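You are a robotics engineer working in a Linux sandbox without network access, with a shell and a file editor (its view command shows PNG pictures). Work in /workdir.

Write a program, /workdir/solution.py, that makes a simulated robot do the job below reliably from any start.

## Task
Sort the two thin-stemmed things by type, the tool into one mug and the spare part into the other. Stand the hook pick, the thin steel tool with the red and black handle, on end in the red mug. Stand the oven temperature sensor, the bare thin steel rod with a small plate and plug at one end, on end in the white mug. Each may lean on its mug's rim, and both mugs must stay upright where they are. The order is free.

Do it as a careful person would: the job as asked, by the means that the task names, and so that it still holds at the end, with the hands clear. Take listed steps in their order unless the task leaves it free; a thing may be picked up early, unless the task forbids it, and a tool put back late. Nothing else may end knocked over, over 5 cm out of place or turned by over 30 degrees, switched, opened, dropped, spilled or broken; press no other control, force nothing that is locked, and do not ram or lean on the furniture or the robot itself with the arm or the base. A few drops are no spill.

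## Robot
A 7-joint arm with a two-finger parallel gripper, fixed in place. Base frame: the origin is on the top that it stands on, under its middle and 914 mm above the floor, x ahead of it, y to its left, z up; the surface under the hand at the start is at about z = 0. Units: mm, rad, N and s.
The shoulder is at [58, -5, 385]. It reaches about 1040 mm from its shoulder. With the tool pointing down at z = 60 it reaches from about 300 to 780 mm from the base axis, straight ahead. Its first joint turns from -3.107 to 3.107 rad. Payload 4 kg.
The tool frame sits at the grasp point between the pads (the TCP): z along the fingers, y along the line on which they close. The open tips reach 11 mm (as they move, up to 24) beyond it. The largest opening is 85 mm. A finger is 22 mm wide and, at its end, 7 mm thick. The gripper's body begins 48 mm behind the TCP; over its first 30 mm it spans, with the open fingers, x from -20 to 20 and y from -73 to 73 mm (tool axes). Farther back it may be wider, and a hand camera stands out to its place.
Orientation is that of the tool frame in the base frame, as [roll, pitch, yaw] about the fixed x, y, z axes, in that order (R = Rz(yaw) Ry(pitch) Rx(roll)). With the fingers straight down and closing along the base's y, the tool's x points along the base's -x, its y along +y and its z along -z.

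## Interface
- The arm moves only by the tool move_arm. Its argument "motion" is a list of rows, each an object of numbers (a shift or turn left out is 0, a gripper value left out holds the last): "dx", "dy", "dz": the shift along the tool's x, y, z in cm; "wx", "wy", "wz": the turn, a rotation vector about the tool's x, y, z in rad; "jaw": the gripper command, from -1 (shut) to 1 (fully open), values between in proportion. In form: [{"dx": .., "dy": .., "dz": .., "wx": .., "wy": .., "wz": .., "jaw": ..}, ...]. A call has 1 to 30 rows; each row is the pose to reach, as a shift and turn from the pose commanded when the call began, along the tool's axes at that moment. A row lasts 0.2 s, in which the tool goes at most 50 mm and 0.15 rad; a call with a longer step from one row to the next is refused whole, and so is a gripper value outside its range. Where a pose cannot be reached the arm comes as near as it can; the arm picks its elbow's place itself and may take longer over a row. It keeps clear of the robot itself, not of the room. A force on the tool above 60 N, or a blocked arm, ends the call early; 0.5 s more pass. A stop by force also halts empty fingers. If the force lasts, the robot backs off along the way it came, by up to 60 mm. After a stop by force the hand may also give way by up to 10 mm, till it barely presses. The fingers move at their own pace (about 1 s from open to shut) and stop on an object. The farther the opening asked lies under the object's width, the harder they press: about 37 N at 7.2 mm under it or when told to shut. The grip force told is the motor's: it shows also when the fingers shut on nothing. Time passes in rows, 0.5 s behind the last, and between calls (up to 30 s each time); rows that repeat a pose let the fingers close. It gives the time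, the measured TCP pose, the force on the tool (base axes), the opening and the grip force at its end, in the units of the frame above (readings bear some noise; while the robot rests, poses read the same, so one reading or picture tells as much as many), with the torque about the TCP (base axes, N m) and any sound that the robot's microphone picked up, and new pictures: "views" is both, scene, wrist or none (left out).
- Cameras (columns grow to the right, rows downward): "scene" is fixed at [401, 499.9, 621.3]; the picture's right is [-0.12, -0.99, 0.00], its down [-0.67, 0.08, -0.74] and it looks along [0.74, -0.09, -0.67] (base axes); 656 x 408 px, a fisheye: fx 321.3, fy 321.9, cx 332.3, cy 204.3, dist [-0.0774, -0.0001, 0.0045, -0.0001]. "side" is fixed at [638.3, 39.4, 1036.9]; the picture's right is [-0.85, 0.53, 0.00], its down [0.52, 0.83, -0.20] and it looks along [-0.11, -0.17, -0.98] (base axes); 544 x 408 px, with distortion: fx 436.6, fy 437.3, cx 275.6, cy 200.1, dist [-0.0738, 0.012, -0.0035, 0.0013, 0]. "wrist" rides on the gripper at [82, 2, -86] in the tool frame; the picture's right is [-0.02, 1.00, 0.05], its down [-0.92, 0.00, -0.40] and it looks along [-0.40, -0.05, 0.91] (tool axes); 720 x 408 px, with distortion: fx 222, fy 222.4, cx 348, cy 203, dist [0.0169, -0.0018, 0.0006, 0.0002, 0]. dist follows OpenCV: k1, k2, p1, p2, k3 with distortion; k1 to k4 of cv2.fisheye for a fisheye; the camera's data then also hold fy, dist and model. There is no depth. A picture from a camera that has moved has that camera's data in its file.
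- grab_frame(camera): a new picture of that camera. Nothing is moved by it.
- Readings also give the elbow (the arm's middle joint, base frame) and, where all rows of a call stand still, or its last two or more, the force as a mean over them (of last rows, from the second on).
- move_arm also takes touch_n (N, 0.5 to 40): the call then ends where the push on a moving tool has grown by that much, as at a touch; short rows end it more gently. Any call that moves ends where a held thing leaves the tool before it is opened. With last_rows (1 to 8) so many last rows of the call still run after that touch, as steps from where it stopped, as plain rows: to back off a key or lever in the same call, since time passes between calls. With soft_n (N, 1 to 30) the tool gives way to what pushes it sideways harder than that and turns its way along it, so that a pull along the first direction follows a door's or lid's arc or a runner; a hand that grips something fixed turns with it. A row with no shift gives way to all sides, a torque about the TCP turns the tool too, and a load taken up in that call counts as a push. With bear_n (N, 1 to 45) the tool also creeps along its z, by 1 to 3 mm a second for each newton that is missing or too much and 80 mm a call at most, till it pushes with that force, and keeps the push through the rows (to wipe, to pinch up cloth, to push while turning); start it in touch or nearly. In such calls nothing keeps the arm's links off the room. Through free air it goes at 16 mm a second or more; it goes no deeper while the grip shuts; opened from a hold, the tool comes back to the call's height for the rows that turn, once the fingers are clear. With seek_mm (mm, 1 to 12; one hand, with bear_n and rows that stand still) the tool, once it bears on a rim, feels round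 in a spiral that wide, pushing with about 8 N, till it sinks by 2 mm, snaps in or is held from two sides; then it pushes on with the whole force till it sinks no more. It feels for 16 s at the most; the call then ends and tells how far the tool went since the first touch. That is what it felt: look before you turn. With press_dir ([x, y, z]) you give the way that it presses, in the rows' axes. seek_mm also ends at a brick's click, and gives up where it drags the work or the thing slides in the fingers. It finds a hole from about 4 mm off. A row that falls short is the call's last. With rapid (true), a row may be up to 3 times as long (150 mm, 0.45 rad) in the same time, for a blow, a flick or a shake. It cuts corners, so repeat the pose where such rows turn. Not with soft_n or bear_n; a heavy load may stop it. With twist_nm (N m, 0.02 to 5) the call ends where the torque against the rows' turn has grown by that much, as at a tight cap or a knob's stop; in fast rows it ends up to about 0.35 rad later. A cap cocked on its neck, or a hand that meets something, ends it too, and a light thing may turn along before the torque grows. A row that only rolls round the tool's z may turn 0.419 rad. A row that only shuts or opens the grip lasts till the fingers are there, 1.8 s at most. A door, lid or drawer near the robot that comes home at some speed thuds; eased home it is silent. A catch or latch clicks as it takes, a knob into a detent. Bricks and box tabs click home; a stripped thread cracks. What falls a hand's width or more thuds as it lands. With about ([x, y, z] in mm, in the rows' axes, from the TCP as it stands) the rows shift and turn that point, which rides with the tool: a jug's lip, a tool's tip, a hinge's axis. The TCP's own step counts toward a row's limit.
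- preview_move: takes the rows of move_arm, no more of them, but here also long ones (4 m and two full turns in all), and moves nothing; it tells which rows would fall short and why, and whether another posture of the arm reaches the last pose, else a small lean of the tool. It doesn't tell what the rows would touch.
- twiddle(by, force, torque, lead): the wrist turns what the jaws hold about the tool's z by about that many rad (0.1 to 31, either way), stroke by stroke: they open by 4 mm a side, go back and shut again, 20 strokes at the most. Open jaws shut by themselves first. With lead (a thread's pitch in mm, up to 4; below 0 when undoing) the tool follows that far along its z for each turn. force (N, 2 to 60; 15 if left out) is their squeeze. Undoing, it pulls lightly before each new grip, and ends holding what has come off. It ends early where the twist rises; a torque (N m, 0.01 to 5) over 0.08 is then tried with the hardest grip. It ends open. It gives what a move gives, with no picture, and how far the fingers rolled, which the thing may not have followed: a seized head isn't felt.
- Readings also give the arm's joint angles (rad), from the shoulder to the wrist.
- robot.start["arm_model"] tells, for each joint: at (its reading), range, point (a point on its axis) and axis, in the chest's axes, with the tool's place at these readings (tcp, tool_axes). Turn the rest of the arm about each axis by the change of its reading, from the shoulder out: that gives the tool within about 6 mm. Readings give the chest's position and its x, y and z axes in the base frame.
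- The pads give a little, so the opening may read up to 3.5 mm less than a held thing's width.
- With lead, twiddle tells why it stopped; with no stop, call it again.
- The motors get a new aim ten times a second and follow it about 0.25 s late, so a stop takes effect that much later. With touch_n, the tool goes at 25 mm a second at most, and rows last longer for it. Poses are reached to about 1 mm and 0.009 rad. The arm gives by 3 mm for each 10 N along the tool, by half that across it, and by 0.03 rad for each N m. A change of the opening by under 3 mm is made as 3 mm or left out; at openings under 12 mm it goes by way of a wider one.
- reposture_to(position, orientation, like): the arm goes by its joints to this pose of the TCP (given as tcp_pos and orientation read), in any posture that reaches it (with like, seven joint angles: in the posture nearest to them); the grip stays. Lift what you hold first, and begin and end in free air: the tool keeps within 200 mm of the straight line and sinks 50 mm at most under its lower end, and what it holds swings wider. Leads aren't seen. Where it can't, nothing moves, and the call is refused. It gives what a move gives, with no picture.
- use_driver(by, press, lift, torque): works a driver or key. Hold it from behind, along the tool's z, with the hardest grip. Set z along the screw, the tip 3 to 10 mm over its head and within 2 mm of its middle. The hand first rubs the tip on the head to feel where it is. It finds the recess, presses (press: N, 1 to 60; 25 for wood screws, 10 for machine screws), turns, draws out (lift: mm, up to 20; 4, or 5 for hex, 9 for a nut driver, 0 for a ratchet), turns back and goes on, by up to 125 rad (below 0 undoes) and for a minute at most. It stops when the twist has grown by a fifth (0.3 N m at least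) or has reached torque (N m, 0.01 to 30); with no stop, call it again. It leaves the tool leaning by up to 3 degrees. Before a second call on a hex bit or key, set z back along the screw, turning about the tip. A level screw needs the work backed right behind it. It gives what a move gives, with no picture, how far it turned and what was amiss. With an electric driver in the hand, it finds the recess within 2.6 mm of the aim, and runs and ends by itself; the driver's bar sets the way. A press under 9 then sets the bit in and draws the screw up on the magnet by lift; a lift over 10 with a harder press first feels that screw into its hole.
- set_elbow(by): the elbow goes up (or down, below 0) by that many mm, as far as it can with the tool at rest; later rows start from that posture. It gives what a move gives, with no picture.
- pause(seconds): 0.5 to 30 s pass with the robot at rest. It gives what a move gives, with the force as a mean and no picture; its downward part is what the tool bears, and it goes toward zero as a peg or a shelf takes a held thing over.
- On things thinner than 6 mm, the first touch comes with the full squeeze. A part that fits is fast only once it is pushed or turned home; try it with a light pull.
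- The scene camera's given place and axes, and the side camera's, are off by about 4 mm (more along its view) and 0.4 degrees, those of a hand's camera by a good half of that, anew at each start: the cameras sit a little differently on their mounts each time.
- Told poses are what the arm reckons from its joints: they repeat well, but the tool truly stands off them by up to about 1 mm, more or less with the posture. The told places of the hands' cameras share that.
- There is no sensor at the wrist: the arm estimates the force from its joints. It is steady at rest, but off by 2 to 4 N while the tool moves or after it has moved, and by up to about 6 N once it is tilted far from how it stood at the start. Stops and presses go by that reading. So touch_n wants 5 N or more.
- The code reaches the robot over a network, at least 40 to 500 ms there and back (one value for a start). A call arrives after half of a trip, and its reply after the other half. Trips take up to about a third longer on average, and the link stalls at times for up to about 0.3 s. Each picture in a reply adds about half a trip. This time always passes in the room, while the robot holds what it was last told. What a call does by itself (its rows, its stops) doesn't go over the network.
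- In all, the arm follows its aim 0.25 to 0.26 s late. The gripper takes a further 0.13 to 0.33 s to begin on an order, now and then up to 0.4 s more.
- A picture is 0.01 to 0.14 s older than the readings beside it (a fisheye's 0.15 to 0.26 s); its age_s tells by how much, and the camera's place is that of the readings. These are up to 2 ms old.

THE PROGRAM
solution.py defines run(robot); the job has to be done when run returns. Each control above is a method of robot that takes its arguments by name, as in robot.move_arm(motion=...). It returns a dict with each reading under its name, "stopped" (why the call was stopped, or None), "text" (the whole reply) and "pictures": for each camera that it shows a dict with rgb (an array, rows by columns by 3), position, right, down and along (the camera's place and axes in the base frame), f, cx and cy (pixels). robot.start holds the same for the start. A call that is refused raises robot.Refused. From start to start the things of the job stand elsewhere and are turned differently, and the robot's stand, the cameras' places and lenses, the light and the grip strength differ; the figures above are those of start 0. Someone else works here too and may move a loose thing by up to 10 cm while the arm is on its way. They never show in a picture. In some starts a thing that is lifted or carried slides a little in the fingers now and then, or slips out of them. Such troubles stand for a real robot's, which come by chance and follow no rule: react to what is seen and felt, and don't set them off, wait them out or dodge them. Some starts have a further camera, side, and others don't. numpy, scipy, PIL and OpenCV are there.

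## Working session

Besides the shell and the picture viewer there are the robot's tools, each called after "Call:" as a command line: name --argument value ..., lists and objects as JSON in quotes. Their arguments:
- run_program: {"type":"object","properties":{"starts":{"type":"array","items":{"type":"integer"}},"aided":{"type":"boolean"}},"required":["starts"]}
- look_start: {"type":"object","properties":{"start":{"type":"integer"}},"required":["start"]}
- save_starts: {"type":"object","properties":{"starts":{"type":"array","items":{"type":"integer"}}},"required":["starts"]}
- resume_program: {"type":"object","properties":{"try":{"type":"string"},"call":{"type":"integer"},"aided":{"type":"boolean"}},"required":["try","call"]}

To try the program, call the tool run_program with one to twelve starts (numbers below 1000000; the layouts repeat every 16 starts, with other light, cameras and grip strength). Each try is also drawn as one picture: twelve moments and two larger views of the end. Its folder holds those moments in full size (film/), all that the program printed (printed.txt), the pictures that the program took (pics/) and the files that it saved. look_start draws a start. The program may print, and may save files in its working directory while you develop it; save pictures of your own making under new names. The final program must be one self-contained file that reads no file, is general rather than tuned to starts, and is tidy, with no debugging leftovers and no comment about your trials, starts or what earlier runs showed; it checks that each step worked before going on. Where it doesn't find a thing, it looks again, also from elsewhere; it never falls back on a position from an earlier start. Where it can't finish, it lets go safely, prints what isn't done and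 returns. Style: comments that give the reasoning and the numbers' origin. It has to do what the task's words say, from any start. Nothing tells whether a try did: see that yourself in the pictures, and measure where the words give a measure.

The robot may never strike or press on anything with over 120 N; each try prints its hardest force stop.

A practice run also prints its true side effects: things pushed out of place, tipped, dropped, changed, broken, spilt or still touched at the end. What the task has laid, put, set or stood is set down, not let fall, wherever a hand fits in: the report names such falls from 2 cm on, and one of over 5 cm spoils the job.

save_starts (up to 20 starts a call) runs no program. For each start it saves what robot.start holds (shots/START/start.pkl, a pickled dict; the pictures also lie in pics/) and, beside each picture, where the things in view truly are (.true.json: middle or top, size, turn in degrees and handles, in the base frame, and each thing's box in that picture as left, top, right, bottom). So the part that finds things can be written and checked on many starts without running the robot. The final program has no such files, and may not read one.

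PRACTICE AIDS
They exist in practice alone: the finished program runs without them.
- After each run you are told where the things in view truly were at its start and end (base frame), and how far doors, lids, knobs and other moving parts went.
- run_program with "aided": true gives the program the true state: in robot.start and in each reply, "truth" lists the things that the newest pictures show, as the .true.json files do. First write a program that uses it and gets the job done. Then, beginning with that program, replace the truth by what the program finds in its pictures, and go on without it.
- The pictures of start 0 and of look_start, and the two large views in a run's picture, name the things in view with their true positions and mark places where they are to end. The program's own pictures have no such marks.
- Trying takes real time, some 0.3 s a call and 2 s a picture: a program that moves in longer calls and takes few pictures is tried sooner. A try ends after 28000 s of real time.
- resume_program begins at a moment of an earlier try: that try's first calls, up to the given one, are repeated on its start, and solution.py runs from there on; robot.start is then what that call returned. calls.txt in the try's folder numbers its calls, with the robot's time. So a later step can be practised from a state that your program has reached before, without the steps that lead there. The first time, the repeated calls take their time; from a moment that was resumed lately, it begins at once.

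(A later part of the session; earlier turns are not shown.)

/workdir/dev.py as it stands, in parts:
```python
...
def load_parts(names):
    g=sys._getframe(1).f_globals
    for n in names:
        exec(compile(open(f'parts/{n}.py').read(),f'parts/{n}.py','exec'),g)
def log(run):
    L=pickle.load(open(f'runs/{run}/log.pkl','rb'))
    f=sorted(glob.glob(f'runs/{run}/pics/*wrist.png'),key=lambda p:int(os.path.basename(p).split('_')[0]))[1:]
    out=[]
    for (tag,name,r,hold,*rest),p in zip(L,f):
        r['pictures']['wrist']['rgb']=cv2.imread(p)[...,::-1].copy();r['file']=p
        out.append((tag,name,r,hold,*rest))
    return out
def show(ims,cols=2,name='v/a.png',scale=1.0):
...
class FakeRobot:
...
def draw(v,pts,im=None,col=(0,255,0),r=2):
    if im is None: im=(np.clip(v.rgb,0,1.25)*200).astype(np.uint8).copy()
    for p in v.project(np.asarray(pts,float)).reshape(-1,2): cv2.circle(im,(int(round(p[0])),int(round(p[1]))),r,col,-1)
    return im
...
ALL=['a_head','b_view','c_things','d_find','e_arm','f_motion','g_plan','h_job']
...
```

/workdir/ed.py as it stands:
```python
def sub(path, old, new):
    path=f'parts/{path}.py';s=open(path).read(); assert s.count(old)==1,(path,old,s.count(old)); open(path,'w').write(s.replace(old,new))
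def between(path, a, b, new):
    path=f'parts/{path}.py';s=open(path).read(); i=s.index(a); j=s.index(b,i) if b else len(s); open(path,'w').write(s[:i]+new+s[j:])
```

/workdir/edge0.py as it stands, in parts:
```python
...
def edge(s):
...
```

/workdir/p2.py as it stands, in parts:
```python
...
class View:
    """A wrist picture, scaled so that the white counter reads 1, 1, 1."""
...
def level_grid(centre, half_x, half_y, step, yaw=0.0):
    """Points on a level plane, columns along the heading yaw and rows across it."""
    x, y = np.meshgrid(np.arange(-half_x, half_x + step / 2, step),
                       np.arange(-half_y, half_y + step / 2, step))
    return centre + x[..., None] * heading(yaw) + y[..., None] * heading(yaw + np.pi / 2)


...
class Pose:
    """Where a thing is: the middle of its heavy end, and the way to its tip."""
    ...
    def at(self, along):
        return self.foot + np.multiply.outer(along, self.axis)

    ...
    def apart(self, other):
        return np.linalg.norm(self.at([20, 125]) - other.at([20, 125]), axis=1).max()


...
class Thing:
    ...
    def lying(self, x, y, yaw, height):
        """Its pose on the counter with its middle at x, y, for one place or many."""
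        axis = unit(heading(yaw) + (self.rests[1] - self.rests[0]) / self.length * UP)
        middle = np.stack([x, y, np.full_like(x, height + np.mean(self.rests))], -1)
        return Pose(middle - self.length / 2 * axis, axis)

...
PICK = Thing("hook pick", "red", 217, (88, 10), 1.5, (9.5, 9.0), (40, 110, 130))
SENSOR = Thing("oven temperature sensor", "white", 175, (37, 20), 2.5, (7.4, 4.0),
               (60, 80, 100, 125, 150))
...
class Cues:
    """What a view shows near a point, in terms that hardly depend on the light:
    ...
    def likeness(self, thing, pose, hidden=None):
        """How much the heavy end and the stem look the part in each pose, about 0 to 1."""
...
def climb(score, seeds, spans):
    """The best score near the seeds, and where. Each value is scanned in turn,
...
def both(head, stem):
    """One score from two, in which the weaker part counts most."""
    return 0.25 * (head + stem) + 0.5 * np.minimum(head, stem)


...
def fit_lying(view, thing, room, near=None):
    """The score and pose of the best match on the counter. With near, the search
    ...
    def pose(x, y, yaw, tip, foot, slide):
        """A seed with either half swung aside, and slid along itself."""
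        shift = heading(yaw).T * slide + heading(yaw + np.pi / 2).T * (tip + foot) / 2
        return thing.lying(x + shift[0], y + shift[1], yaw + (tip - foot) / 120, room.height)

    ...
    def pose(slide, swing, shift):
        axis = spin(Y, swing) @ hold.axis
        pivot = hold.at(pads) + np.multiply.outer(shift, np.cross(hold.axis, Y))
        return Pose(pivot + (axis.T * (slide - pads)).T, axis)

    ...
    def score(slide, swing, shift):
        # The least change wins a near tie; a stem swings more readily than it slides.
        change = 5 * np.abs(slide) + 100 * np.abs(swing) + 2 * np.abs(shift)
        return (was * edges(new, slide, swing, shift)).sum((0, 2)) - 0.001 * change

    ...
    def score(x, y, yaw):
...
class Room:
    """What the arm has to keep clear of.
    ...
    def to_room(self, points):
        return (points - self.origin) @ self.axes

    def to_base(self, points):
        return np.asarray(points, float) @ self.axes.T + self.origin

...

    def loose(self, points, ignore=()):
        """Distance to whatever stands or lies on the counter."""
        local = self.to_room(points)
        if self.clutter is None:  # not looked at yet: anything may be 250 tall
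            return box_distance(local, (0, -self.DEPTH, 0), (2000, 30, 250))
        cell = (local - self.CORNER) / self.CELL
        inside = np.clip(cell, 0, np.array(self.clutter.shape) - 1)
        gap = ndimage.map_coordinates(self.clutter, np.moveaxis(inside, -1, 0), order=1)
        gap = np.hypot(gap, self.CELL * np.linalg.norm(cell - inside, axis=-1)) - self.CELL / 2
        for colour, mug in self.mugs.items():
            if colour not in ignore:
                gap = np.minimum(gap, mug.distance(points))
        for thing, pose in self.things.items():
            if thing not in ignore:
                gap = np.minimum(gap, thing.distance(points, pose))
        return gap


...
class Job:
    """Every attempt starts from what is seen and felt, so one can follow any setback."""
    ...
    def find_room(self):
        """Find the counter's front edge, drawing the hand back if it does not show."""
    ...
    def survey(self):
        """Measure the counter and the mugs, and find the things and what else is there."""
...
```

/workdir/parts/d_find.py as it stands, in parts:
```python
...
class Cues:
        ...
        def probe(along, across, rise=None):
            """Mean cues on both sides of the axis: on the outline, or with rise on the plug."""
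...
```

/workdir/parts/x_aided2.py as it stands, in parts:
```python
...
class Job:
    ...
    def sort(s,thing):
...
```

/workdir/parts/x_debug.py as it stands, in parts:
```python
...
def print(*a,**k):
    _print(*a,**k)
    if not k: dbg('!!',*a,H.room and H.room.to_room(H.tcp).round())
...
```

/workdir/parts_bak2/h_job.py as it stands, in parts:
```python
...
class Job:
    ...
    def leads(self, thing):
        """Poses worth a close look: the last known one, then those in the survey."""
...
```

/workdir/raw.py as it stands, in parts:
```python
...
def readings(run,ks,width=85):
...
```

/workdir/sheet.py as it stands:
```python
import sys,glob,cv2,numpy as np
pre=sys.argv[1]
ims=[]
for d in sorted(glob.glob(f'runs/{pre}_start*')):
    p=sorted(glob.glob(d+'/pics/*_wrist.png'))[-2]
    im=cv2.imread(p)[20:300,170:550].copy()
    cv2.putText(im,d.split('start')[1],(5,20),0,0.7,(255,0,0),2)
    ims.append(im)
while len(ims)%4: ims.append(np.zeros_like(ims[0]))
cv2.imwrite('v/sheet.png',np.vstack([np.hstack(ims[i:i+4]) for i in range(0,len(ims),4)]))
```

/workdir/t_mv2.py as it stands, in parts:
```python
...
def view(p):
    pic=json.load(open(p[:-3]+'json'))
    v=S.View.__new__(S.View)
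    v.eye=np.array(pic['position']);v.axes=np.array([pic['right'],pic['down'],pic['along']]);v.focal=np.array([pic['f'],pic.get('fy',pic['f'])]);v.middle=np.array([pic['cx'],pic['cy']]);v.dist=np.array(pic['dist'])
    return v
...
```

```bash
cd /workdir && export OMP_NUM_THREADS=1 OPENBLAS_NUM_THREADS=1 && python sheet.py 042 && cat raw.py && ls runs/042_start320023/pics | grep png | tr '\n' ' ' && cat parts/d_find.py
```

```text
"""Views from a clean run's pictures (no log): the tool pose follows from the camera's."""
import pickle,json,cv2,glob,os,numpy as np
from scipy.spatial.transform import Rotation
def readings(run,ks,width=85):
    n=int(run.split('start')[1]);st=pickle.load(open(f'shots/{n}/start.pkl','rb'));p0=st['pictures']['wrist']
    T=Rotation.from_euler('xyz',st['orientation']).as_matrix();eye=(np.array(p0['position'])-st['tcp_pos'])@T;ax=np.array([p0[k] for k in('right','down','along')])@T
    f=sorted(glob.glob(f'runs/{run}/pics/*wrist.png'),key=lambda p:int(os.path.basename(p).split('_')[0]))[1:]
    out=[]
    for k in ks:
        pic=json.load(open(f[k][:-3]+'json'));pic['rgb']=cv2.imread(f[k])[...,::-1].copy()
        tool=Rotation.from_matrix(np.array([pic[k] for k in('right','down','along')]).T@ax)
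        out.append(dict(pictures={'wrist':pic},tcp_pos=np.array(pic['position'])-tool.apply(eye),orientation=tool.as_euler('xyz'),width=width))
    return st,out
000_scene.png 000_side.png 000_wrist.png 002_wrist.png 006_wrist.png 010_wrist.png 016_wrist.png 020_wrist.png 029_wrist.png 037_wrist.png 041_wrist.png 044_wrist.png 047_wrist.png 051_wrist.png 054_wrist.png 057_wrist.png 061_wrist.png 064_wrist.png 069_wrist.png 072_wrist.png 076_wrist.png 087_wrist.png 096_wrist.png 104_wrist.png 109_wrist.png 119_wrist.png 121_wrist.png 127_wrist.png 135_wrist.png 140_wrist.png 146_wrist.png 148_wrist.png 153_wrist.png 159_wrist.png 162_wrist.png 166_wrist.png 168_wrist.png 173_wrist.png 175_wrist.png 178_wrist.png 182_wrist.png 188_wrist.png 193_wrist.png 209_wrist.png 215_wrist.png 221_wrist.png 228_wrist.png 235_wrist.png 243_wrist.png 247_wrist.png 250_wrist.png 253_wrist.png 256_wrist.png # ------------------------------------------------------------ finding things

class Cues:
    """What a view shows near a point, in terms that hardly depend on the light:
    edges and their direction, paleness and redness."""

    def __init__(self, view, near):
        self.view = view
        self.pixel = np.linalg.norm(near - view.eye) / view.focal[0]  # its width there
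        rgb = cv2.GaussianBlur(view.rgb, (0, 0), max(0.7, 0.5 / self.pixel))
        pale = np.log(rgb[..., 1:].mean(2) + 0.1)
        edges = edge_field(pale)
        # The blurred share lets a search feel an edge from a few mm off.
        edges = 0.6 * edges + 0.6 * cv2.GaussianBlur(edges, (0, 0), max(1.0, 1.5 / self.pixel))
        self.image = np.dstack([edges, pale, redness(rgb)])

    def tube(self, points, direction, radius):
        """How well edges run along both sides of a tube through each point."""
        run = self.view.project(points + direction) - self.view.project(points)
        angle = 2 * np.arctan2(run[..., 1], run[..., 0])
        side = radius * unit(np.cross(points - self.view.eye, direction))
        sides = (self.view.sample(points + sign * side, self.image) for sign in (-1, 1))
        return both(*(seen * (v[..., 0] * np.cos(angle) + v[..., 1] * np.sin(angle))
                      for v, seen in sides))

    def likeness(self, thing, pose, hidden=None):
        """How much the heavy end and the stem look the part in each pose, about 0 to 1."""
        side = unit(np.cross(pose.foot - self.view.eye, pose.axis))
        broad = unit(np.cross(UP, pose.axis))
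        ends = self.view.project(pose.at(np.array([40, 100])), limit=np.inf)
        angle = 2 * np.arctan2(*(ends[1] - ends[0]).T[::-1])

        def probe(along, across, rise=None):
            """Mean cues on both sides of the axis: on the outline, or with rise on the plug."""
            along, across = combos(along, np.r_[across, np.negative(across)])
            points = pose.at(along) + np.multiply.outer(across, side if rise is None else broad)
            points += (rise or 0) * np.cross(pose.axis, broad)
            values, seen = self.view.sample(points, self.image)
            if hidden:
                seen &= ~hidden(points)
            mean = np.einsum("mnc,mn->cn", values, seen) / np.maximum(seen.sum(0), len(along) / 3)
            return SimpleNamespace(lengthwise=mean[0] * np.cos(angle) + mean[1] * np.sin(angle),
                                   busy=mean[2], pale=mean[3], red=mean[4])

        if thing is PICK:  # a dark handle with a narrow neck and a red cap
            body, neck, stem = np.arange(12, 63, 10), (77, 82, 87), np.arange(95, 180, 12)
            outline = (probe(body, 10.3).lengthwise + probe(neck, 7.3).lengthwise
                       - probe((-1, 90), (3.5, 5)).lengthwise)
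            dark = (probe(body, 14).pale - probe(body, (2, 7)).pale
                    + probe(neck, 11).pale - probe(neck, 4).pale
                    + probe(95, 5).pale - probe(86, 3).pale)
            head = (0.18 * outline + 0.08 * dark
                    + 0.15 * probe(4, 3).red - 0.5 * probe((66, 74, 82), 2).red)
        else:  # two contacts on a pale plug, and the plate
            stem = np.linspace(48, 171, 11)
            outline = (probe((7.5, 12.5), 16.3, 7).lengthwise + probe(37.5, 20, 0).lengthwise
                       - 2 * probe((5.5, 14.5), (6, 13), 7).lengthwise
                       - probe((0, 20), (6, 12), 5).lengthwise
                       - probe((36, 38), (9, 17), 7).lengthwise
                       - probe((36, 38), (9, 17), -7).lengthwise)
            head = (0.2 * outline - 0.2 * probe((-14, 52), 13).busy - 0.2 * probe((8, 36), 30).busy
                    - np.maximum(-0.9 - probe((10, 20, 28), (0, 12)).pale, 0))
        # However thin a stem is, the lens puts its two edges over two pixels apart.
        radius = max(thing.stem, 1.2 * self.pixel)
        core = probe(stem, 0.35 * radius)
        darker = np.clip(probe(stem, radius + 3).pale - core.pale, -0.1, 0.5)
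        return head, (0.5 * probe(stem, radius).lengthwise + 0.4 * core.lengthwise + 0.5 * darker
                      - 0.6 * probe(stem, (radius + 6, 14)).busy
                      - 0.15 * probe(thing.length + np.array([8, 16, 24]), radius).lengthwise)


def edge_field(pale):
    """Each edge as a narrow ridge about 1 high, whatever its contrast: the cosine
    and sine of its doubled direction, and the ridge itself."""
    gy, gx = np.gradient(pale)
    edges = np.dstack([gy * gy - gx * gx, -2 * gx * gy, gx * gx + gy * gy])
    # A slope of 2.5 % a pixel lies above the grain and below the pick's faint shaft.
    return edges / (1.5 * cv2.GaussianBlur(edges[..., 2], (0, 0), 2.5)[..., None] + 0.025 ** 2)


def climb(score, seeds, spans):
    """The best score near the seeds, and where. Each value is scanned in turn,
    over a span that shrinks, and after each round the worse seeds drop out."""
    seeds = np.array(seeds, float)
    for size in (1, 0.9, 0.4, 0.15):
        for step in np.diag(spans)[np.flatnonzero(spans)]:
            tries = seeds[:, None] + np.outer(np.linspace(-size, size, 21), step)
            scores = score(*tries.reshape(-1, len(spans)).T).reshape(len(seeds), -1)
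            seeds = tries[np.arange(len(seeds)), scores.argmax(1)]
        seeds = seeds[np.argsort(-scores.max(1))[:len(seeds) // 4 + 1]]
    return scores.max(), seeds[0]


def both(head, stem):
    """One score from two, in which the weaker part counts most."""
    return 0.25 * (head + stem) + 0.5 * np.minimum(head, stem)


def narrow_marks(cues, thing, middle, half_size, yaw):
    """x, y and yaw of the likeliest places where something narrow and as long
    as the thing marks the plain top."""
    pad = int(thing.length / 6)
    grid = level_grid(middle, *np.add(half_size, 3 * pad), 3, yaw)
    values, seen = cues.view.sample(grid, cues.image)
    marked = seen * np.minimum(values[..., 2] + (values[..., 3] < -1), 0.6)
    offsets, turns = level_grid(0, 3 * pad, 3 * pad, 3, yaw), np.radians(np.arange(0, 360, 4))
    votes = []
    for turn in turns:
        along = offsets @ heading(turn) + thing.length / 2
        across = np.abs(offsets @ heading(turn + np.pi / 2))
        on, beside = ((along > 0) * (along < thing.length) * np.maximum(3.5 - np.abs(d), 0)
                      for d in (across, across - thing.radius(along) - 13))
        kernel = on / on.sum() - 0.8 * beside / beside.sum()
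        votes.append(cv2.filter2D(marked, -1, kernel)[pad:-pad, pad:-pad])
    votes = np.array(votes)
    peaks = np.argwhere(votes == ndimage.maximum_filter(votes, 5))
    turn, row, column = peaks[np.argsort(-votes[tuple(peaks.T)])[:150]].T
    return np.c_[grid[row + pad, column + pad, :2], turns[turn]]


def fit_lying(view, thing, room, near=None):
    """The score and pose of the best match on the counter. With near, the search
    keeps to where the thing may have been pushed from that pose."""
    middle, half_size = room.to_base((room.end / 2 + 50, -300, 7)), (room.end / 2 - 50, 300)
    if near:
        middle, half_size = near.at(thing.length / 2), (120, 120)
    cues = Cues(view, middle)
    seeds = narrow_marks(cues, thing, middle, half_size, room.yaw)
    if near:
        seeds[-1] = *middle[:2], near.yaw

    def pose(x, y, yaw, tip, foot, slide):
        """A seed with either half swung aside, and slid along itself."""
        shift = heading(yaw).T * slide + heading(yaw + np.pi / 2).T * (tip + foot) / 2
        return thing.lying(x + shift[0], y + shift[1], yaw + (tip - foot) / 120, room.height)

    score, values = climb(lambda *values: both(*cues.likeness(thing, pose(*values))),
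                          np.pad(seeds, ((0, 0), (0, 3))), (0, 0, 0, 8, 8, 26))
    return score, pose(*values)


def find_leads(views, thing, room):
    """The poses that the views make out for the thing, those that agree most first."""
    fits, leads = [fit_lying(view, thing, room) for view in views], []
    while fits:
        support = [sum(score for score, other in fits if other.apart(pose) < 30)
                   for _, pose in fits]
        leads.append(fits[np.argmax(support)][1])
        fits = [(score, pose) for score, pose in fits if pose.apart(leads[-1]) >= 30]
    return leads


def fit_held(before, view, thing, hold):
    """How the thing is held now, given how it was held in the view before: the
    pose in which its heavy end shows the same edges, and their correlation."""
    along, across = combos(np.arange(-2, thing.head[0] + 6), np.linspace(-1.2, 1.2, 41))
    on_head = np.outer(thing.head[1] * across, Y)[:, None] + 3 * np.cross(hold.axis, Y)
    pads = (15 * UP - hold.foot) @ hold.axis
    old, new = (Cues(v, v.tcp + v.tool @ hold.at(thing.head[0])) for v in (before, view))

    def pose(slide, swing, shift):
        axis = spin(Y, swing) @ hold.axis
        pivot = hold.at(pads) + np.multiply.outer(shift, np.cross(hold.axis, Y))
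        return Pose(pivot + (axis.T * (slide - pads)).T, axis)

    def edges(cues, *values):
        points = cues.view.tcp + (pose(*values).at(along) + on_head) @ cues.view.tool.T
        found, seen = cues.view.sample(points, cues.image)
        found = found[..., :2] * seen[..., None]
        return found / np.sqrt((found ** 2).sum((0, 2), keepdims=True) + 1e-6)

    was = edges(old, *np.zeros((3, 1)))

    def score(slide, swing, shift):
        # The least change wins a near tie; a stem swings more readily than it slides.
        change = 5 * np.abs(slide) + 100 * np.abs(swing) + 2 * np.abs(shift)
        return (was * edges(new, slide, swing, shift)).sum((0, 2)) - 0.001 * change

    # Slide and swing look much alike, so they are searched together on ever finer grids.
    values = np.zeros(3)
    for step, counts in ((2.5, (8, 10, 0)), (1.0, (3, 3, 3)), (0.5, (3, 3, 3))):
        offsets = np.c_[tuple(combos(*(range(-n, n + 1) for n in counts)))]
        tries = values + step * offsets * (1, 0.02, 1.5)
        scores = score(*tries.T)
        values = tries[scores.argmax()]
    return scores.max(), pose(*values)


def stem_votes(view, thing, top):
    """For each degree round a mug's rim, how much a stem seems to lean out there."""
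    lean, back, aside = combos(np.radians(range(360)), range(0, 26, 3), range(-12, 13, 3))
    foot = (top + (Mug.FLOOR + 3 - Mug.HEIGHT) * UP
            + aside[:, None] * heading(lean + np.pi / 2) - back[:, None] * heading(lean))
    poses = Pose(foot, unit(top + (Mug.RADIUS - 7) * heading(lean) - foot))

    def before_mug(points):
        """There the mug's own edges could pass for a stem."""
        part = (top[2] - points[..., 2:]) / (view.eye[2] - points[..., 2:])
        off_middle = np.linalg.norm(points + part * (view.eye - points) - top, axis=-1)
        return (points[..., 2] < top[2]) | (off_middle < Mug.RADIUS + 4)

    _, stem = Cues(view, top + 30 * UP).likeness(thing, poses, before_mug)
    return ndimage.maximum_filter1d(stem.reshape(360, -1).max(1), 17, mode="wrap")


def rim_votes(view, grid, step):
    """For each point of a level grid, how much of a mug's rim shows round it."""
    pale, seen = view.sample(grid, np.log(view.rgb[..., 1] + 0.1))
    edges = edge_field(cv2.GaussianBlur(pale, (0, 0), 0.8))
    edges *= cv2.erode(np.uint8(seen), disk(2))[..., None]
    x, y, _ = level_grid(0, 48, 48, step).transpose(2, 0, 1)
    ring, angle = np.exp(-((np.hypot(x, y) - Mug.RADIUS + 2) / 4) ** 2), 2 * np.arctan2(y, x)
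    return -(cv2.filter2D(edges[..., 0], -1, ring * np.cos(angle))
             + cv2.filter2D(edges[..., 1], -1, ring * np.sin(angle))) / ring.sum()


def find_rims(views, middle, half_size, yaw=0.0, rises=(0,)):
    """The middles of the mugs' rims, the clearest first. Views agree on a rim only
    at its true height, so that is searched too, as rises over middle."""
    grids = np.array([level_grid(middle + rise * UP, *half_size, 1.5, yaw) for rise in rises])
    votes = np.array([[rim_votes(view, grid, 1.5) for grid in grids] for view in views])
    votes = np.sort(votes, 0)[-3:].mean(0)  # it may be hidden in the other views
    rims = []
    while votes.max() > 0.3:  # half of what a rim in full view scores
        best = np.unravel_index(votes.argmax(), votes.shape)
        rims.append(grids[best])
        votes[:, np.linalg.norm(grids[best[0]] - grids[best], axis=-1) < 70] = 0
    return rims


def find_handle(views, top):
    """The heading of a mug's handle, or None if that is in doubt. It is half a ring,
    13 thick and about 32 in radius, round a point of the wall 45 under the rim."""
    turns = np.radians(np.arange(0, 360, 2))
    out, arc = heading(turns), np.radians(np.arange(-30, 76, 15))[:, None, None]

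    def ring(cues, radius):
        loop = top + Mug.RADIUS * out - 45 * UP + radius * (np.cos(arc) * out + np.sin(arc) * UP)
        rays = loop + np.multiply.outer(range(10, 91, 10), unit(cues.view.eye - loop))
        shows = (post_distance(rays, top, Mug.RADIUS + 3) > 0).all(0)
        return (shows * cues.tube(loop, np.cos(arc) * UP - np.sin(arc) * out, 6.5)).sum(0)

    votes = 0
    for view in views:
        # Steep views count most; in low ones the mug's own outline can pass for a handle.
        cues, weight = Cues(view, top), unit(view.eye - top)[2] ** 2
        votes += weight * np.max([ring(cues, radius) for radius in (28, 32, 36)], 0)
    votes = ndimage.gaussian_filter1d(votes, 1, mode="wrap")
    best = turns[votes.argmax()]
    rival = votes[out @ heading(best) < 0.9].max()
    return best if rival < 0.7 * votes.max() else None  # a shadow's edge scores up to half


def find_mugs(views, room):
    """Both mugs by colour, or None."""
    rims = find_rims(views, room.to_base((room.end / 2 + 50, -300, Mug.HEIGHT)),
                     (room.end / 2 - 50, 340), room.yaw, range(-21, 19, 3))[:2]
    if len(rims) < 2:
        return None
    # The mugs are equally tall. Their rims seem 4 lower than they are, since the
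    # rounded edges are what shows, so they are placed anew at the true height.
    height = np.mean(rims, 0)[2] + 4
    out, mugs, reds = heading(np.radians(np.arange(0, 360, 2))), [], []
    for x, y, _ in rims:
        top = np.array([x, y, height])
        top = (find_rims(views, top, (66, 66)) or [top])[0]
        wall = top + Mug.RADIUS * out - np.arange(20, 81, 20)[:, None, None] * UP
        red = 0
        for view in views:
            values, seen = view.sample(wall, Cues(view, top).image)
            red += (values[..., 4] * seen * (out @ (view.eye - top) > Mug.RADIUS)).mean()
        mugs.append(Mug(top, find_handle(views, top)))
        reds.append(red)
    if max(reds) < 2 * min(reds):
        return None
    return {"red": mugs[np.argmax(reds)], "white": mugs[np.argmin(reds)]}


def bare_counter(view):
    """Where the picture shows the bare top. Shadows and patches of lamplight fade
    into its white, whereas things are set off from it by an edge."""
    rgb = cv2.GaussianBlur(view.rgb, (0, 0), 1.0)
    slope = np.hypot(*np.gradient(np.log(rgb.min(2) + 0.25)))
    # Even a deep shadow changes by under 5 % a pixel and keeps a quarter of the light.
    smooth = np.uint8((slope < 0.05) & (rgb.max(2) > 0.27))
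    smooth = cv2.morphologyEx(smooth, cv2.MORPH_OPEN, disk(1))
    _, patches = cv2.connectedComponents(smooth, connectivity=4)
    bare = smooth * (np.bincount(patches.ravel(), is_white(rgb).ravel()) > 150)[patches]
    return cv2.dilate(bare, disk(1))


def find_driver(views, room):
    """The balls (middle, radius) of the black impact driver, if it stands there."""
    solid = np.array([(x, y, z) for x, z, r in DRIVER for y in (-0.6 * r, 0.6 * r)])
    beside = np.array([(x, y, z) for x, z, r in DRIVER for y in (-1.3 * r - 7, 1.3 * r + 7)])
    collar = [(95, y, 199) for y in (-18, 0, 18)]  # red, on its bit
    points = np.vstack([collar, solid, beside])
    images = [cv2.GaussianBlur(np.dstack([view.rgb.max(2) < 0.33, redness(view.rgb)]), (0, 0), 1.5)
              for view in views]

    def score(x, y, yaw):
        placed = np.c_[x, y, np.full_like(x, room.height)][:, None] + points @ spin(UP, -yaw)
        total = 0
        for view, image in zip(views, images):
            values, seen = view.sample(placed, image)
            dark, around = np.split(values[:, 3:, 0], 2, axis=1)
            both_seen = np.minimum(*np.split(seen[:, 3:], 2, axis=1))
            total += (both_seen * (1.5 * dark - around - 0.5)).mean(1)
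            total += 0.15 * seen[:, 1] * (values[:, :3, 1] @ (-1, 2, -1))
        return total / len(views)

    # The search begins at the darkest spots at the battery's height.
    half = room.end / 2 - 100
    grid = level_grid(room.to_base((room.end - half, -250, 30)), half, 250, 12, room.yaw)
    bare = sum(np.prod(view.sample(grid, 1 - image[..., 0]), 0)
               for view, image in zip(views, images))
    spots = grid.reshape(-1, 3)[np.argsort(bare, None)[:300]]
    spot, yaw = combos(range(len(spots)), np.radians(np.arange(0, 360, 15)))
    seeds = np.c_[spots[spot, :2], yaw]
    best, (x, y, yaw) = climb(score, seeds[np.argsort(-score(*seeds.T))[:40]], (12, 12, 0.25))
    return [((x, y, room.height + up) + ahead * heading(yaw), radius)
            for ahead, up, radius in DRIVER if best > 0.1]


def map_clutter(views, room):
    """Which cells over the counter are filled. Columns rise from the top for as
    long as no view sees the bare top through them. The driver overhangs, so it
    is put in by its shape."""
    cells = room.cells()
    sightings, free = 0, False
    for view in views:
        bare, seen = view.sample(cells.reshape(len(cells), -1, 3), bare_counter(view))
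        free |= seen & (bare > 0)
        sightings += seen
    filled = np.logical_and.accumulate((~free & (sightings > 1)).reshape(cells.shape[:3]), axis=2)
    for mug in room.mugs.values():  # their shape is known better than this map could tell
        filled &= post_distance(cells, mug.top + 200 * UP, mug.RADIUS + 14) > 0
    for middle, radius in find_driver(views, room):
        filled |= np.linalg.norm(cells - middle, axis=-1) < radius + 3
    return filled
```

View /workdir/v/sheet.png

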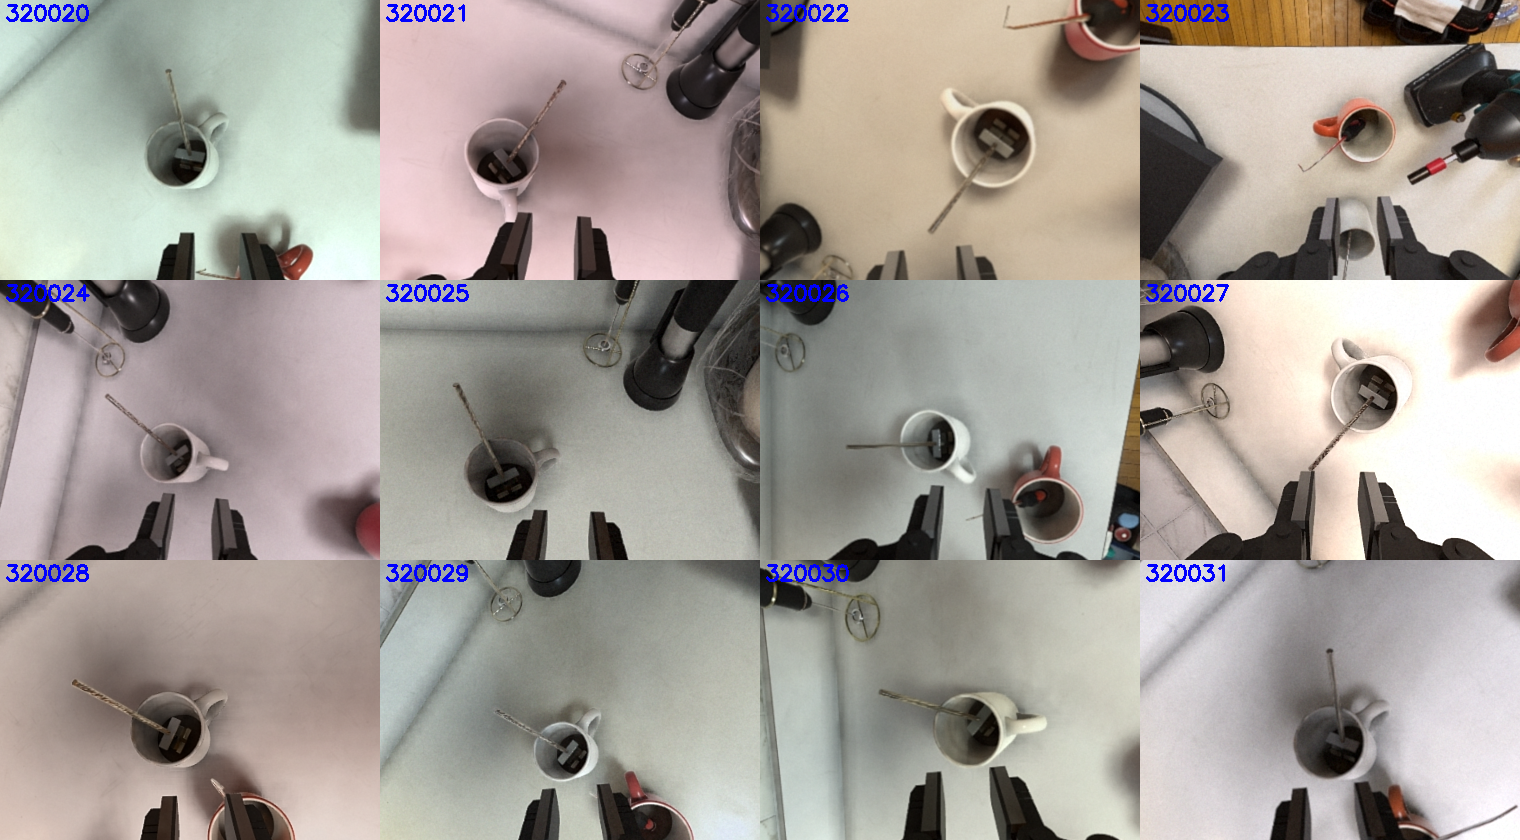

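Call:
save_starts --starts '[320023]'

```text
shots/320023: start.pkl, pics/000_scene.true.json, pics/000_wrist.true.json, pics/000_side.true.json
```

```bash
cd /workdir && export OMP_NUM_THREADS=1 OPENBLAS_NUM_THREADS=1 && cat > t_n.py <<'E'
from dev import *
from raw import readings
load_parts(ALL)
np.set_printoptions(precision=1,suppress=True,linewidth=200)
run='042_start320023'
st,R=readings(run,range(50))
V=[View(r) for r in R]
job=Job(FakeRobot(320023));job.find_room();room=job.room
it=iter(V[:4]);job.overlook=lambda *a:next(it)
job.survey();print(room.end,room.height,room.to_room(np.array([358,-678,0.])))
ims=[]
for k in range(6):
    v=V[k];s,p=fit_lying(v,SENSOR,room);tp=SENSOR.lying(358,-678,np.radians(112+180),room.height)
    s2,p2=fit_lying(v,SENSOR,room,tp)
    print(k,round(s,2),p.at(87),np.degrees(p.yaw).round(),'| near',round(s2,2),p2.at(87),np.degrees(p2.yaw).round())
    ims.append(draw(v,p.at(np.array([-15,190])),r=2))
print([l.at(87) for l in job.leads[SENSOR]])
show(ims)
E
python t_n.py
```

```text
808.0 -3.5 [ 746.3 -335.8    3.5]
0 0.55 [ 351.9 -677.1    2.2] -68.0 | near 0.58 [ 351.9 -676.7    2.2] -68.0
1 0.31 [  69.1 -105.1    2.2] 56.0 | near 0.27 [ 276.5 -545.6    2.2] -30.0
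2 0.45 [ 411.5 -299.4    2.2] -16.0 | near 0.27 [ 368.8 -671.     2.2] -69.0
3 0.45 [ 362.  -672.1    2.2] -68.0 | near 0.45 [ 361.9 -672.3    2.2] -68.0
4 0.36 [ 363.6 -677.9    2.2] -66.0 | near 0.34 [ 363.2 -678.2    2.2] -66.0
5 0.31 [ 306.3 -125.5    2.2] -53.0 | near 0.02 [ 446.  -801.     2.2] 168.0
[array([ 351.9, -677.1,    2.2]), array([ 411.5, -299.4,    2.2]), array([  69.1, -105.1,    2.2])]
```

View /workdir/v/a.png

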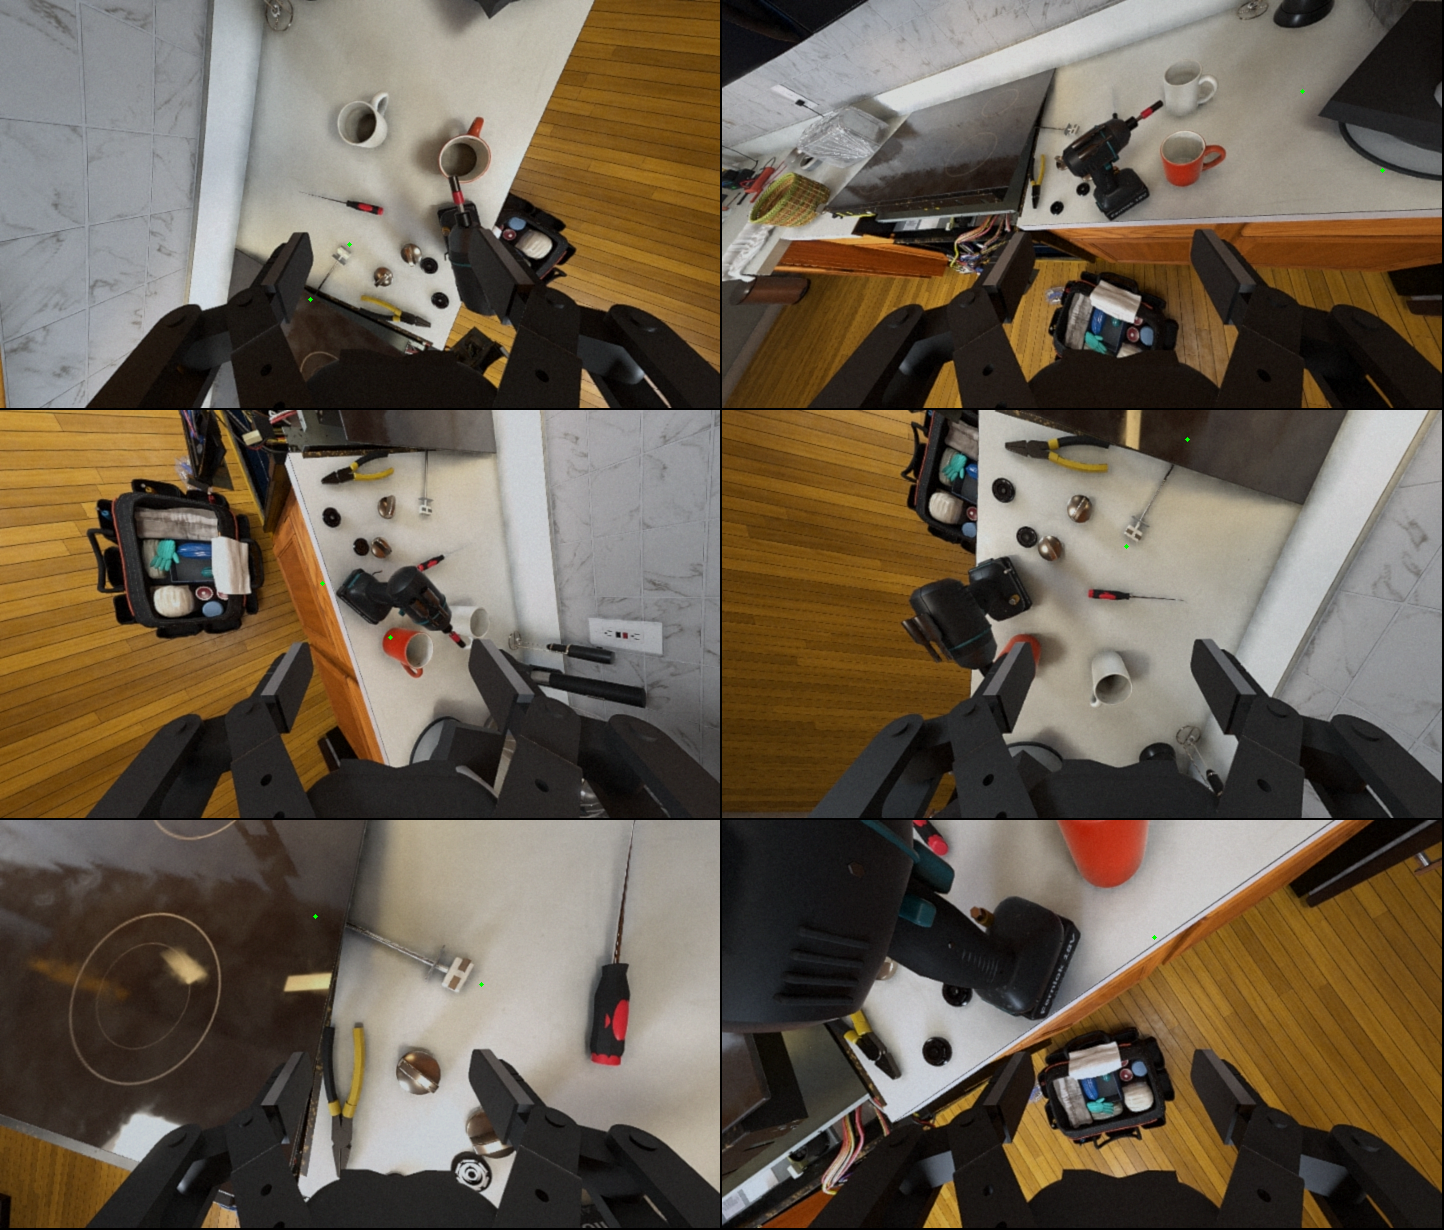

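```bash
cd /workdir && export OMP_NUM_THREADS=1 OPENBLAS_NUM_THREADS=1 && cp -r parts parts_bak5 && python - <<'E'
from ed import *
sub('e_arm','''    def loose(self, points, ignore=()):''','''    def under_range(self, points, eye):
        """Which points on the counter the range's top hides from an eye over the counter."""
        local, eye = self.to_room(points), self.to_room(eye)
        rise = (local[..., 1] + self.DEPTH) / 6 - local[..., 2]
        return local[..., 0] + (eye[0] - local[..., 0]) * rise / eye[2] > self.end - self.JUT

    def loose(self, points, ignore=()):''')
sub('d_find','''    score, values = climb(lambda *values: both(*cues.likeness(thing, pose(*values))),
                          np.pad(seeds, ((0, 0), (0, 3))), (0, 0, 0, 8, 8, 26))
    return score, pose(*values)
''','''    def score(*values):
        return both(*cues.likeness(thing, pose(*values), lambda at: room.under_range(at, view.eye)))

    best, values = climb(score, np.pad(seeds, ((0, 0), (0, 3))), (0, 0, 0, 8, 8, 26))
    return best, pose(*values)
''')
E
cat > t_n.py <<'E'
from dev import *
from raw import readings
load_parts(ALL)
np.set_printoptions(precision=2,suppress=True,linewidth=200)
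run='042_start320023'
st,R=readings(run,range(50))
V=[View(r) for r in R]
job=Job(FakeRobot(320023));job.find_room();room=job.room
it=iter(V[:4]);job.overlook=lambda *a:next(it)
job.survey();print(room.end,room.height,room.to_room(np.array([358,-678,0.])))
ims=[];tp=SENSOR.lying(358,-678,np.radians(112+180),room.height)
for k,v in enumerate(V):
    if k>3 and np.linalg.norm(v.eye-tp.at(80))>330: continue
    t=time.time();s2,p2=fit_lying(v,SENSOR,room,tp);t=time.time()-t
    c=Cues(v,tp.at(87));P=Pose(p2.foot[None],p2.axis[None])
    print(k,room.to_room(v.eye).round(),'near',round(s2,2),p2.at(87).round(),np.degrees(p2.yaw).round(),np.ravel(c.likeness(SENSOR,P)),np.ravel(c.likeness(SENSOR,P,lambda a:room.under_range(a,v.eye))),round(t,1))
    if k>3 and p2.apart(tp)<20 and len(ims)<4:
        g=level_grid(tp.at(120),90,200,10,room.yaw).reshape(-1,3);ims.append(draw(v,g[room.under_range(g,v.eye)],r=0))
show(ims)
E
python t_n.py
```

```text
808.0 -3.5 [ 746.27 -335.8     3.5 ]
0 [ 404. -165.  495.] near 0.62 [ 352. -677.    2.] -68.0 [0.78 0.51] [0.78 0.57] 0.3
1 [406. 149. 470.] near 0.27 [ 276. -546.    2.] -30.0 [0.17 0.57] [0.17 0.57] 0.3
2 [600. 135. 451.] near 0.4 [ 369. -671.    2.] -69.0 [0.4  0.23] [0.4  0.43] 0.3
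3 [ 646. -194.  462.] near 0.65 [ 363. -674.    2.] -68.0 [0.68 0.31] [0.68 0.63] 0.3
4 [ 705. -261.  252.] near 0.47 [ 364. -678.    2.] -65.0 [0.67 0.2 ] [0.67 0.4 ] 0.4
18 [ 588. -284.  145.] near 0.22 [ 297. -611.    2.] -15.0 [0.42 0.15] [0.42 0.15] 0.4
19 [ 570. -290.  104.] near 0.32 [ 236. -624.    2.] -39.0 [0.34 0.31] [0.34 0.31] 0.4
24 [ 699. -275.  246.] near 0.39 [ 360. -680.    2.] -68.0 [0.74 0.07] [0.74 0.27] 0.4
37 [ 712. -263.  270.] near 0.43 [ 361. -678.    2.] -68.0 [0.61 0.06] [0.61 0.36] 0.4
38 [ 627. -296.  128.] near 0.7 [ 354. -676.    2.] -68.0 [0.99 0.6 ] [0.99 0.6 ] 0.4
39 [ 624. -300.   88.] near 0.39 [ 350. -676.    2.] -69.0 [0.49 0.36] [0.49 0.36] 0.4
40 [ 583. -284.  266.] near 0.36 [ 400. -735.    2.] 38.0 [-0.93  0.41] [0.3  0.53] 0.4
41 [ 564. -340.  174.] near 0.64 [ 251. -565.    2.] 143.0 [0.92 0.55] [0.92 0.55] 0.4
42 [ 562. -342.  135.] near 0.31 [ 276. -583.    2.] 140.0 [0.31 0.31] [0.31 0.31] 0.4
```

View /workdir/v/a.png

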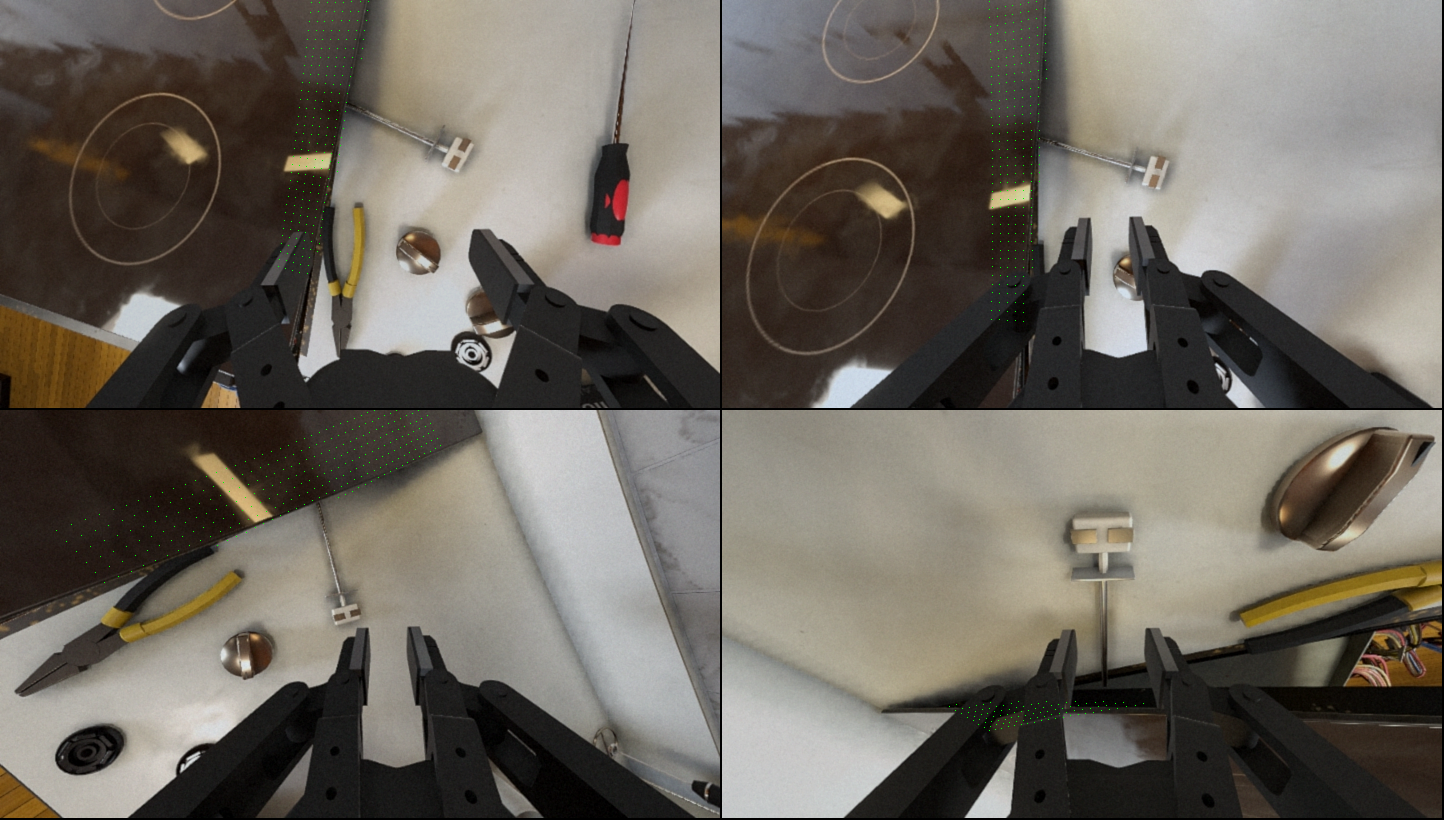

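```bash
cd /workdir && export OMP_NUM_THREADS=1 OPENBLAS_NUM_THREADS=1 && python - <<'E'
from ed import *
between('e_arm','    def under_range(','    def loose(','''    def under_range(self, points, eye):
        """Which points on the counter lie behind the range's top or its blurred edge."""
        local, eye = self.to_room(points), self.to_room(eye)
        rise = (local[..., 1] + self.DEPTH) / 6 - local[..., 2]
        return local[..., 0] + (eye[0] - local[..., 0]) * rise / eye[2] > self.end - self.JUT - 6

''')
sub('d_find','''        """How much the heavy end and the stem look the part in each pose, about 0 to 1."""
''','''        """How much the heavy end and the stem look the part in each pose, about 0 to 1.
        The stem is judged without the points that hidden picks out."""
''')
sub('d_find','def probe(along, across, rise=None):','def probe(along, across, rise=None, skip=None):')
sub('d_find','''            if hidden:
                seen &= ~hidden(points)
''','''            if skip:
                seen &= ~skip(points)
''')
between('d_find','        core = probe(stem, 0.35 * radius)','\n\ndef edge_field','''        core, sides, ground, around = (
            probe(stem, across, skip=hidden)
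            for across in (0.35 * radius, radius, radius + 3, (radius + 6, 14)))
        beyond = probe(thing.length + np.array([8, 16, 24]), radius, skip=hidden)
        return head, (0.5 * sides.lengthwise + 0.4 * core.lengthwise - 0.15 * beyond.lengthwise
                      + 0.5 * np.clip(ground.pale - core.pale, -0.1, 0.5) - 0.6 * around.busy)
''')
E
sed -n '/def likeness/,/^def edge_field/p' parts/d_find.py | tail -16; ls runs/*/log.pkl | cut -d/ -f2 | cut -d_ -f1 | uniq -c | tr '\n' ' '; cat > t_o.py <<'E'
from dev import *
load_parts(ALL)
part=int(sys.argv[1]);out=[]
new=Room.under_range;old=lambda s,p,e:np.zeros(p.shape[:-1],bool)
runs=[p.split('/')[1] for p in sorted(glob.glob('runs/*/log.pkl')) if int(p.split('/')[1][:3])>=11]
for run in runs[part::2]:
    try: L=log(run)
    except Exception as e: continue
    for k,(tag,name,r,hold,*s) in enumerate(L):
        if not s or not s[0] or not s[0]['filled'] and 'survey' not in tag: continue
        if not(tag=='locate' or tag.endswith('survey')): continue
        s=s[0]
        if 'survey' in tag:
            nx=[e for e in L[k:] if 'survey' not in e[0]]
            if not nx: continue
            s=nx[0][4]
        room=Room(s['yaw'],0);room.origin=s['origin'];room.end=s['end'];v=View(r)
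        for th in (SENSOR,PICK):
            if tag=='locate' and th.name!=name: continue
            if tag!='locate' and th is PICK and k%2: continue
            T=[t for t in r.get('truth',[]) if t['name']==th.name]
            if not T or T[0]['centre'][2]>30: tp=None
            else: tp=th.lying(*T[0]['centre'][:2],np.radians(T[0]['yaw']+180*(th is SENSOR)),room.height)
            if tag=='locate' and tp is None: continue
            res=[]
            for f in(old,new):
                Room.under_range=f;sc,p=fit_lying(v,th,room,tp if tag=='locate' else None);res+=[sc,p.apart(tp) if tp else 999]
            out.append((run,k,tag=='locate',th is SENSOR,tp is not None,*res))
            if tag=='locate':  # a look for the thing at the range's edge, where it is not
                fake=th.lying(*room.to_base((room.end-60,room.to_room(v.eye)[1]-70,0))[:2],room.yaw,room.height);oth=PICK if th is SENSOR else SENSOR
                T=[t for t in r.get('truth',[]) if t['name']==oth.name];res=[]
                for f in(old,new):
                    Room.under_range=f;sc,p=fit_lying(v,oth,room,fake);res+=[sc,np.linalg.norm(p.at(90)[:2]-T[0]['centre'][:2]) if T else 999]
                out.append((run,k,2,oth is SENSOR,False,*res))
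    pickle.dump(out,open(f'/tmp/o{part}.pkl','wb'))
E
(timeout 560 python t_o.py 0 & timeout 560 python t_o.py 1; wait)
```

```text
                       - probe((0, 20), (6, 12), 5).lengthwise
                       - probe((36, 38), (9, 17), 7).lengthwise
                       - probe((36, 38), (9, 17), -7).lengthwise)
            head = (0.2 * outline - 0.2 * probe((-14, 52), 13).busy - 0.2 * probe((8, 36), 30).busy
                    - np.maximum(-0.9 - probe((10, 20, 28), (0, 12)).pale, 0))
        # However thin a stem is, the lens puts its two edges over two pixels apart.
        radius = max(thing.stem, 1.2 * self.pixel)
        core, sides, ground, around = (
            probe(stem, across, skip=hidden)
            for across in (0.35 * radius, radius, radius + 3, (radius + 6, 14)))
        beyond = probe(thing.length + np.array([8, 16, 24]), radius, skip=hidden)
        return head, (0.5 * sides.lengthwise + 0.4 * core.lengthwise - 0.15 * beyond.lengthwise
                      + 0.5 * np.clip(ground.pale - core.pale, -0.1, 0.5) - 0.6 * around.busy)


def edge_field(pale):
      1 005       4 006      12 007       2 008       8 009       8 010       2 011      12 012       4 015       4 033 
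```

```bash
cd /workdir && python - <<'E'
import pickle,numpy as np
O=pickle.load(open('/tmp/o0.pkl','rb'))+pickle.load(open('/tmp/o1.pkl','rb'))
A=np.array([o[2:] for o in O],float);print(len({o[0] for o in O}),'runs')
for sens in(1,0):
    m=(A[:,0]==1)&(A[:,1]==sens);a=A[m];print('close',sens,len(a),'accepted&right old',((a[:,3]>=.35)&(a[:,4]<25)).sum(),'new',((a[:,5]>=.35)&(a[:,6]<25)).sum(),'wrong accepted',((a[:,3]>=.35)&(a[:,4]>25)).sum(),((a[:,5]>=.35)&(a[:,6]>25)).sum(),np.sort(a[:,3])[:6].round(2),np.sort(a[:,5])[:6].round(2),'err',np.median(a[:,4]).round(2),np.median(a[:,6]).round(2))
    m=(A[:,0]==0)&(A[:,1]==sens)&(A[:,2]==1);a=A[m];print('survey',sens,len(a),'right old',(a[:,4]<30).sum(),'new',(a[:,6]<30).sum())
    m=(A[:,0]==2)&(A[:,1]==sens);a=A[m];print('absent',sens,len(a),np.sort(a[a[:,4]>40,3])[-6:].round(2),np.sort(a[a[:,6]>40,5])[-6:].round(2))
E
```

```text
22 runs
close 1 75 accepted&right old 74 new 74 wrong accepted 0 0 [0.   0.42 0.46 0.5  0.5  0.52] [0.   0.42 0.46 0.5  0.5  0.52] err 3.14 3.14
survey 1 92 right old 66 new 67
absent 1 45 [0.38 0.39 0.4  0.43 0.46 0.46] [0.38 0.39 0.4  0.43 0.46 0.46]
close 0 45 accepted&right old 45 new 45 wrong accepted 0 0 [0.41 0.72 0.73 0.82 0.83 0.84] [0.41 0.72 0.73 0.82 0.83 0.84] err 2.96 2.96
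survey 0 46 right old 30 new 29
absent 0 75 [0.57 0.58 0.59 0.62 0.63 0.68] [0.61 0.62 0.63 0.66 0.72 0.76]
```

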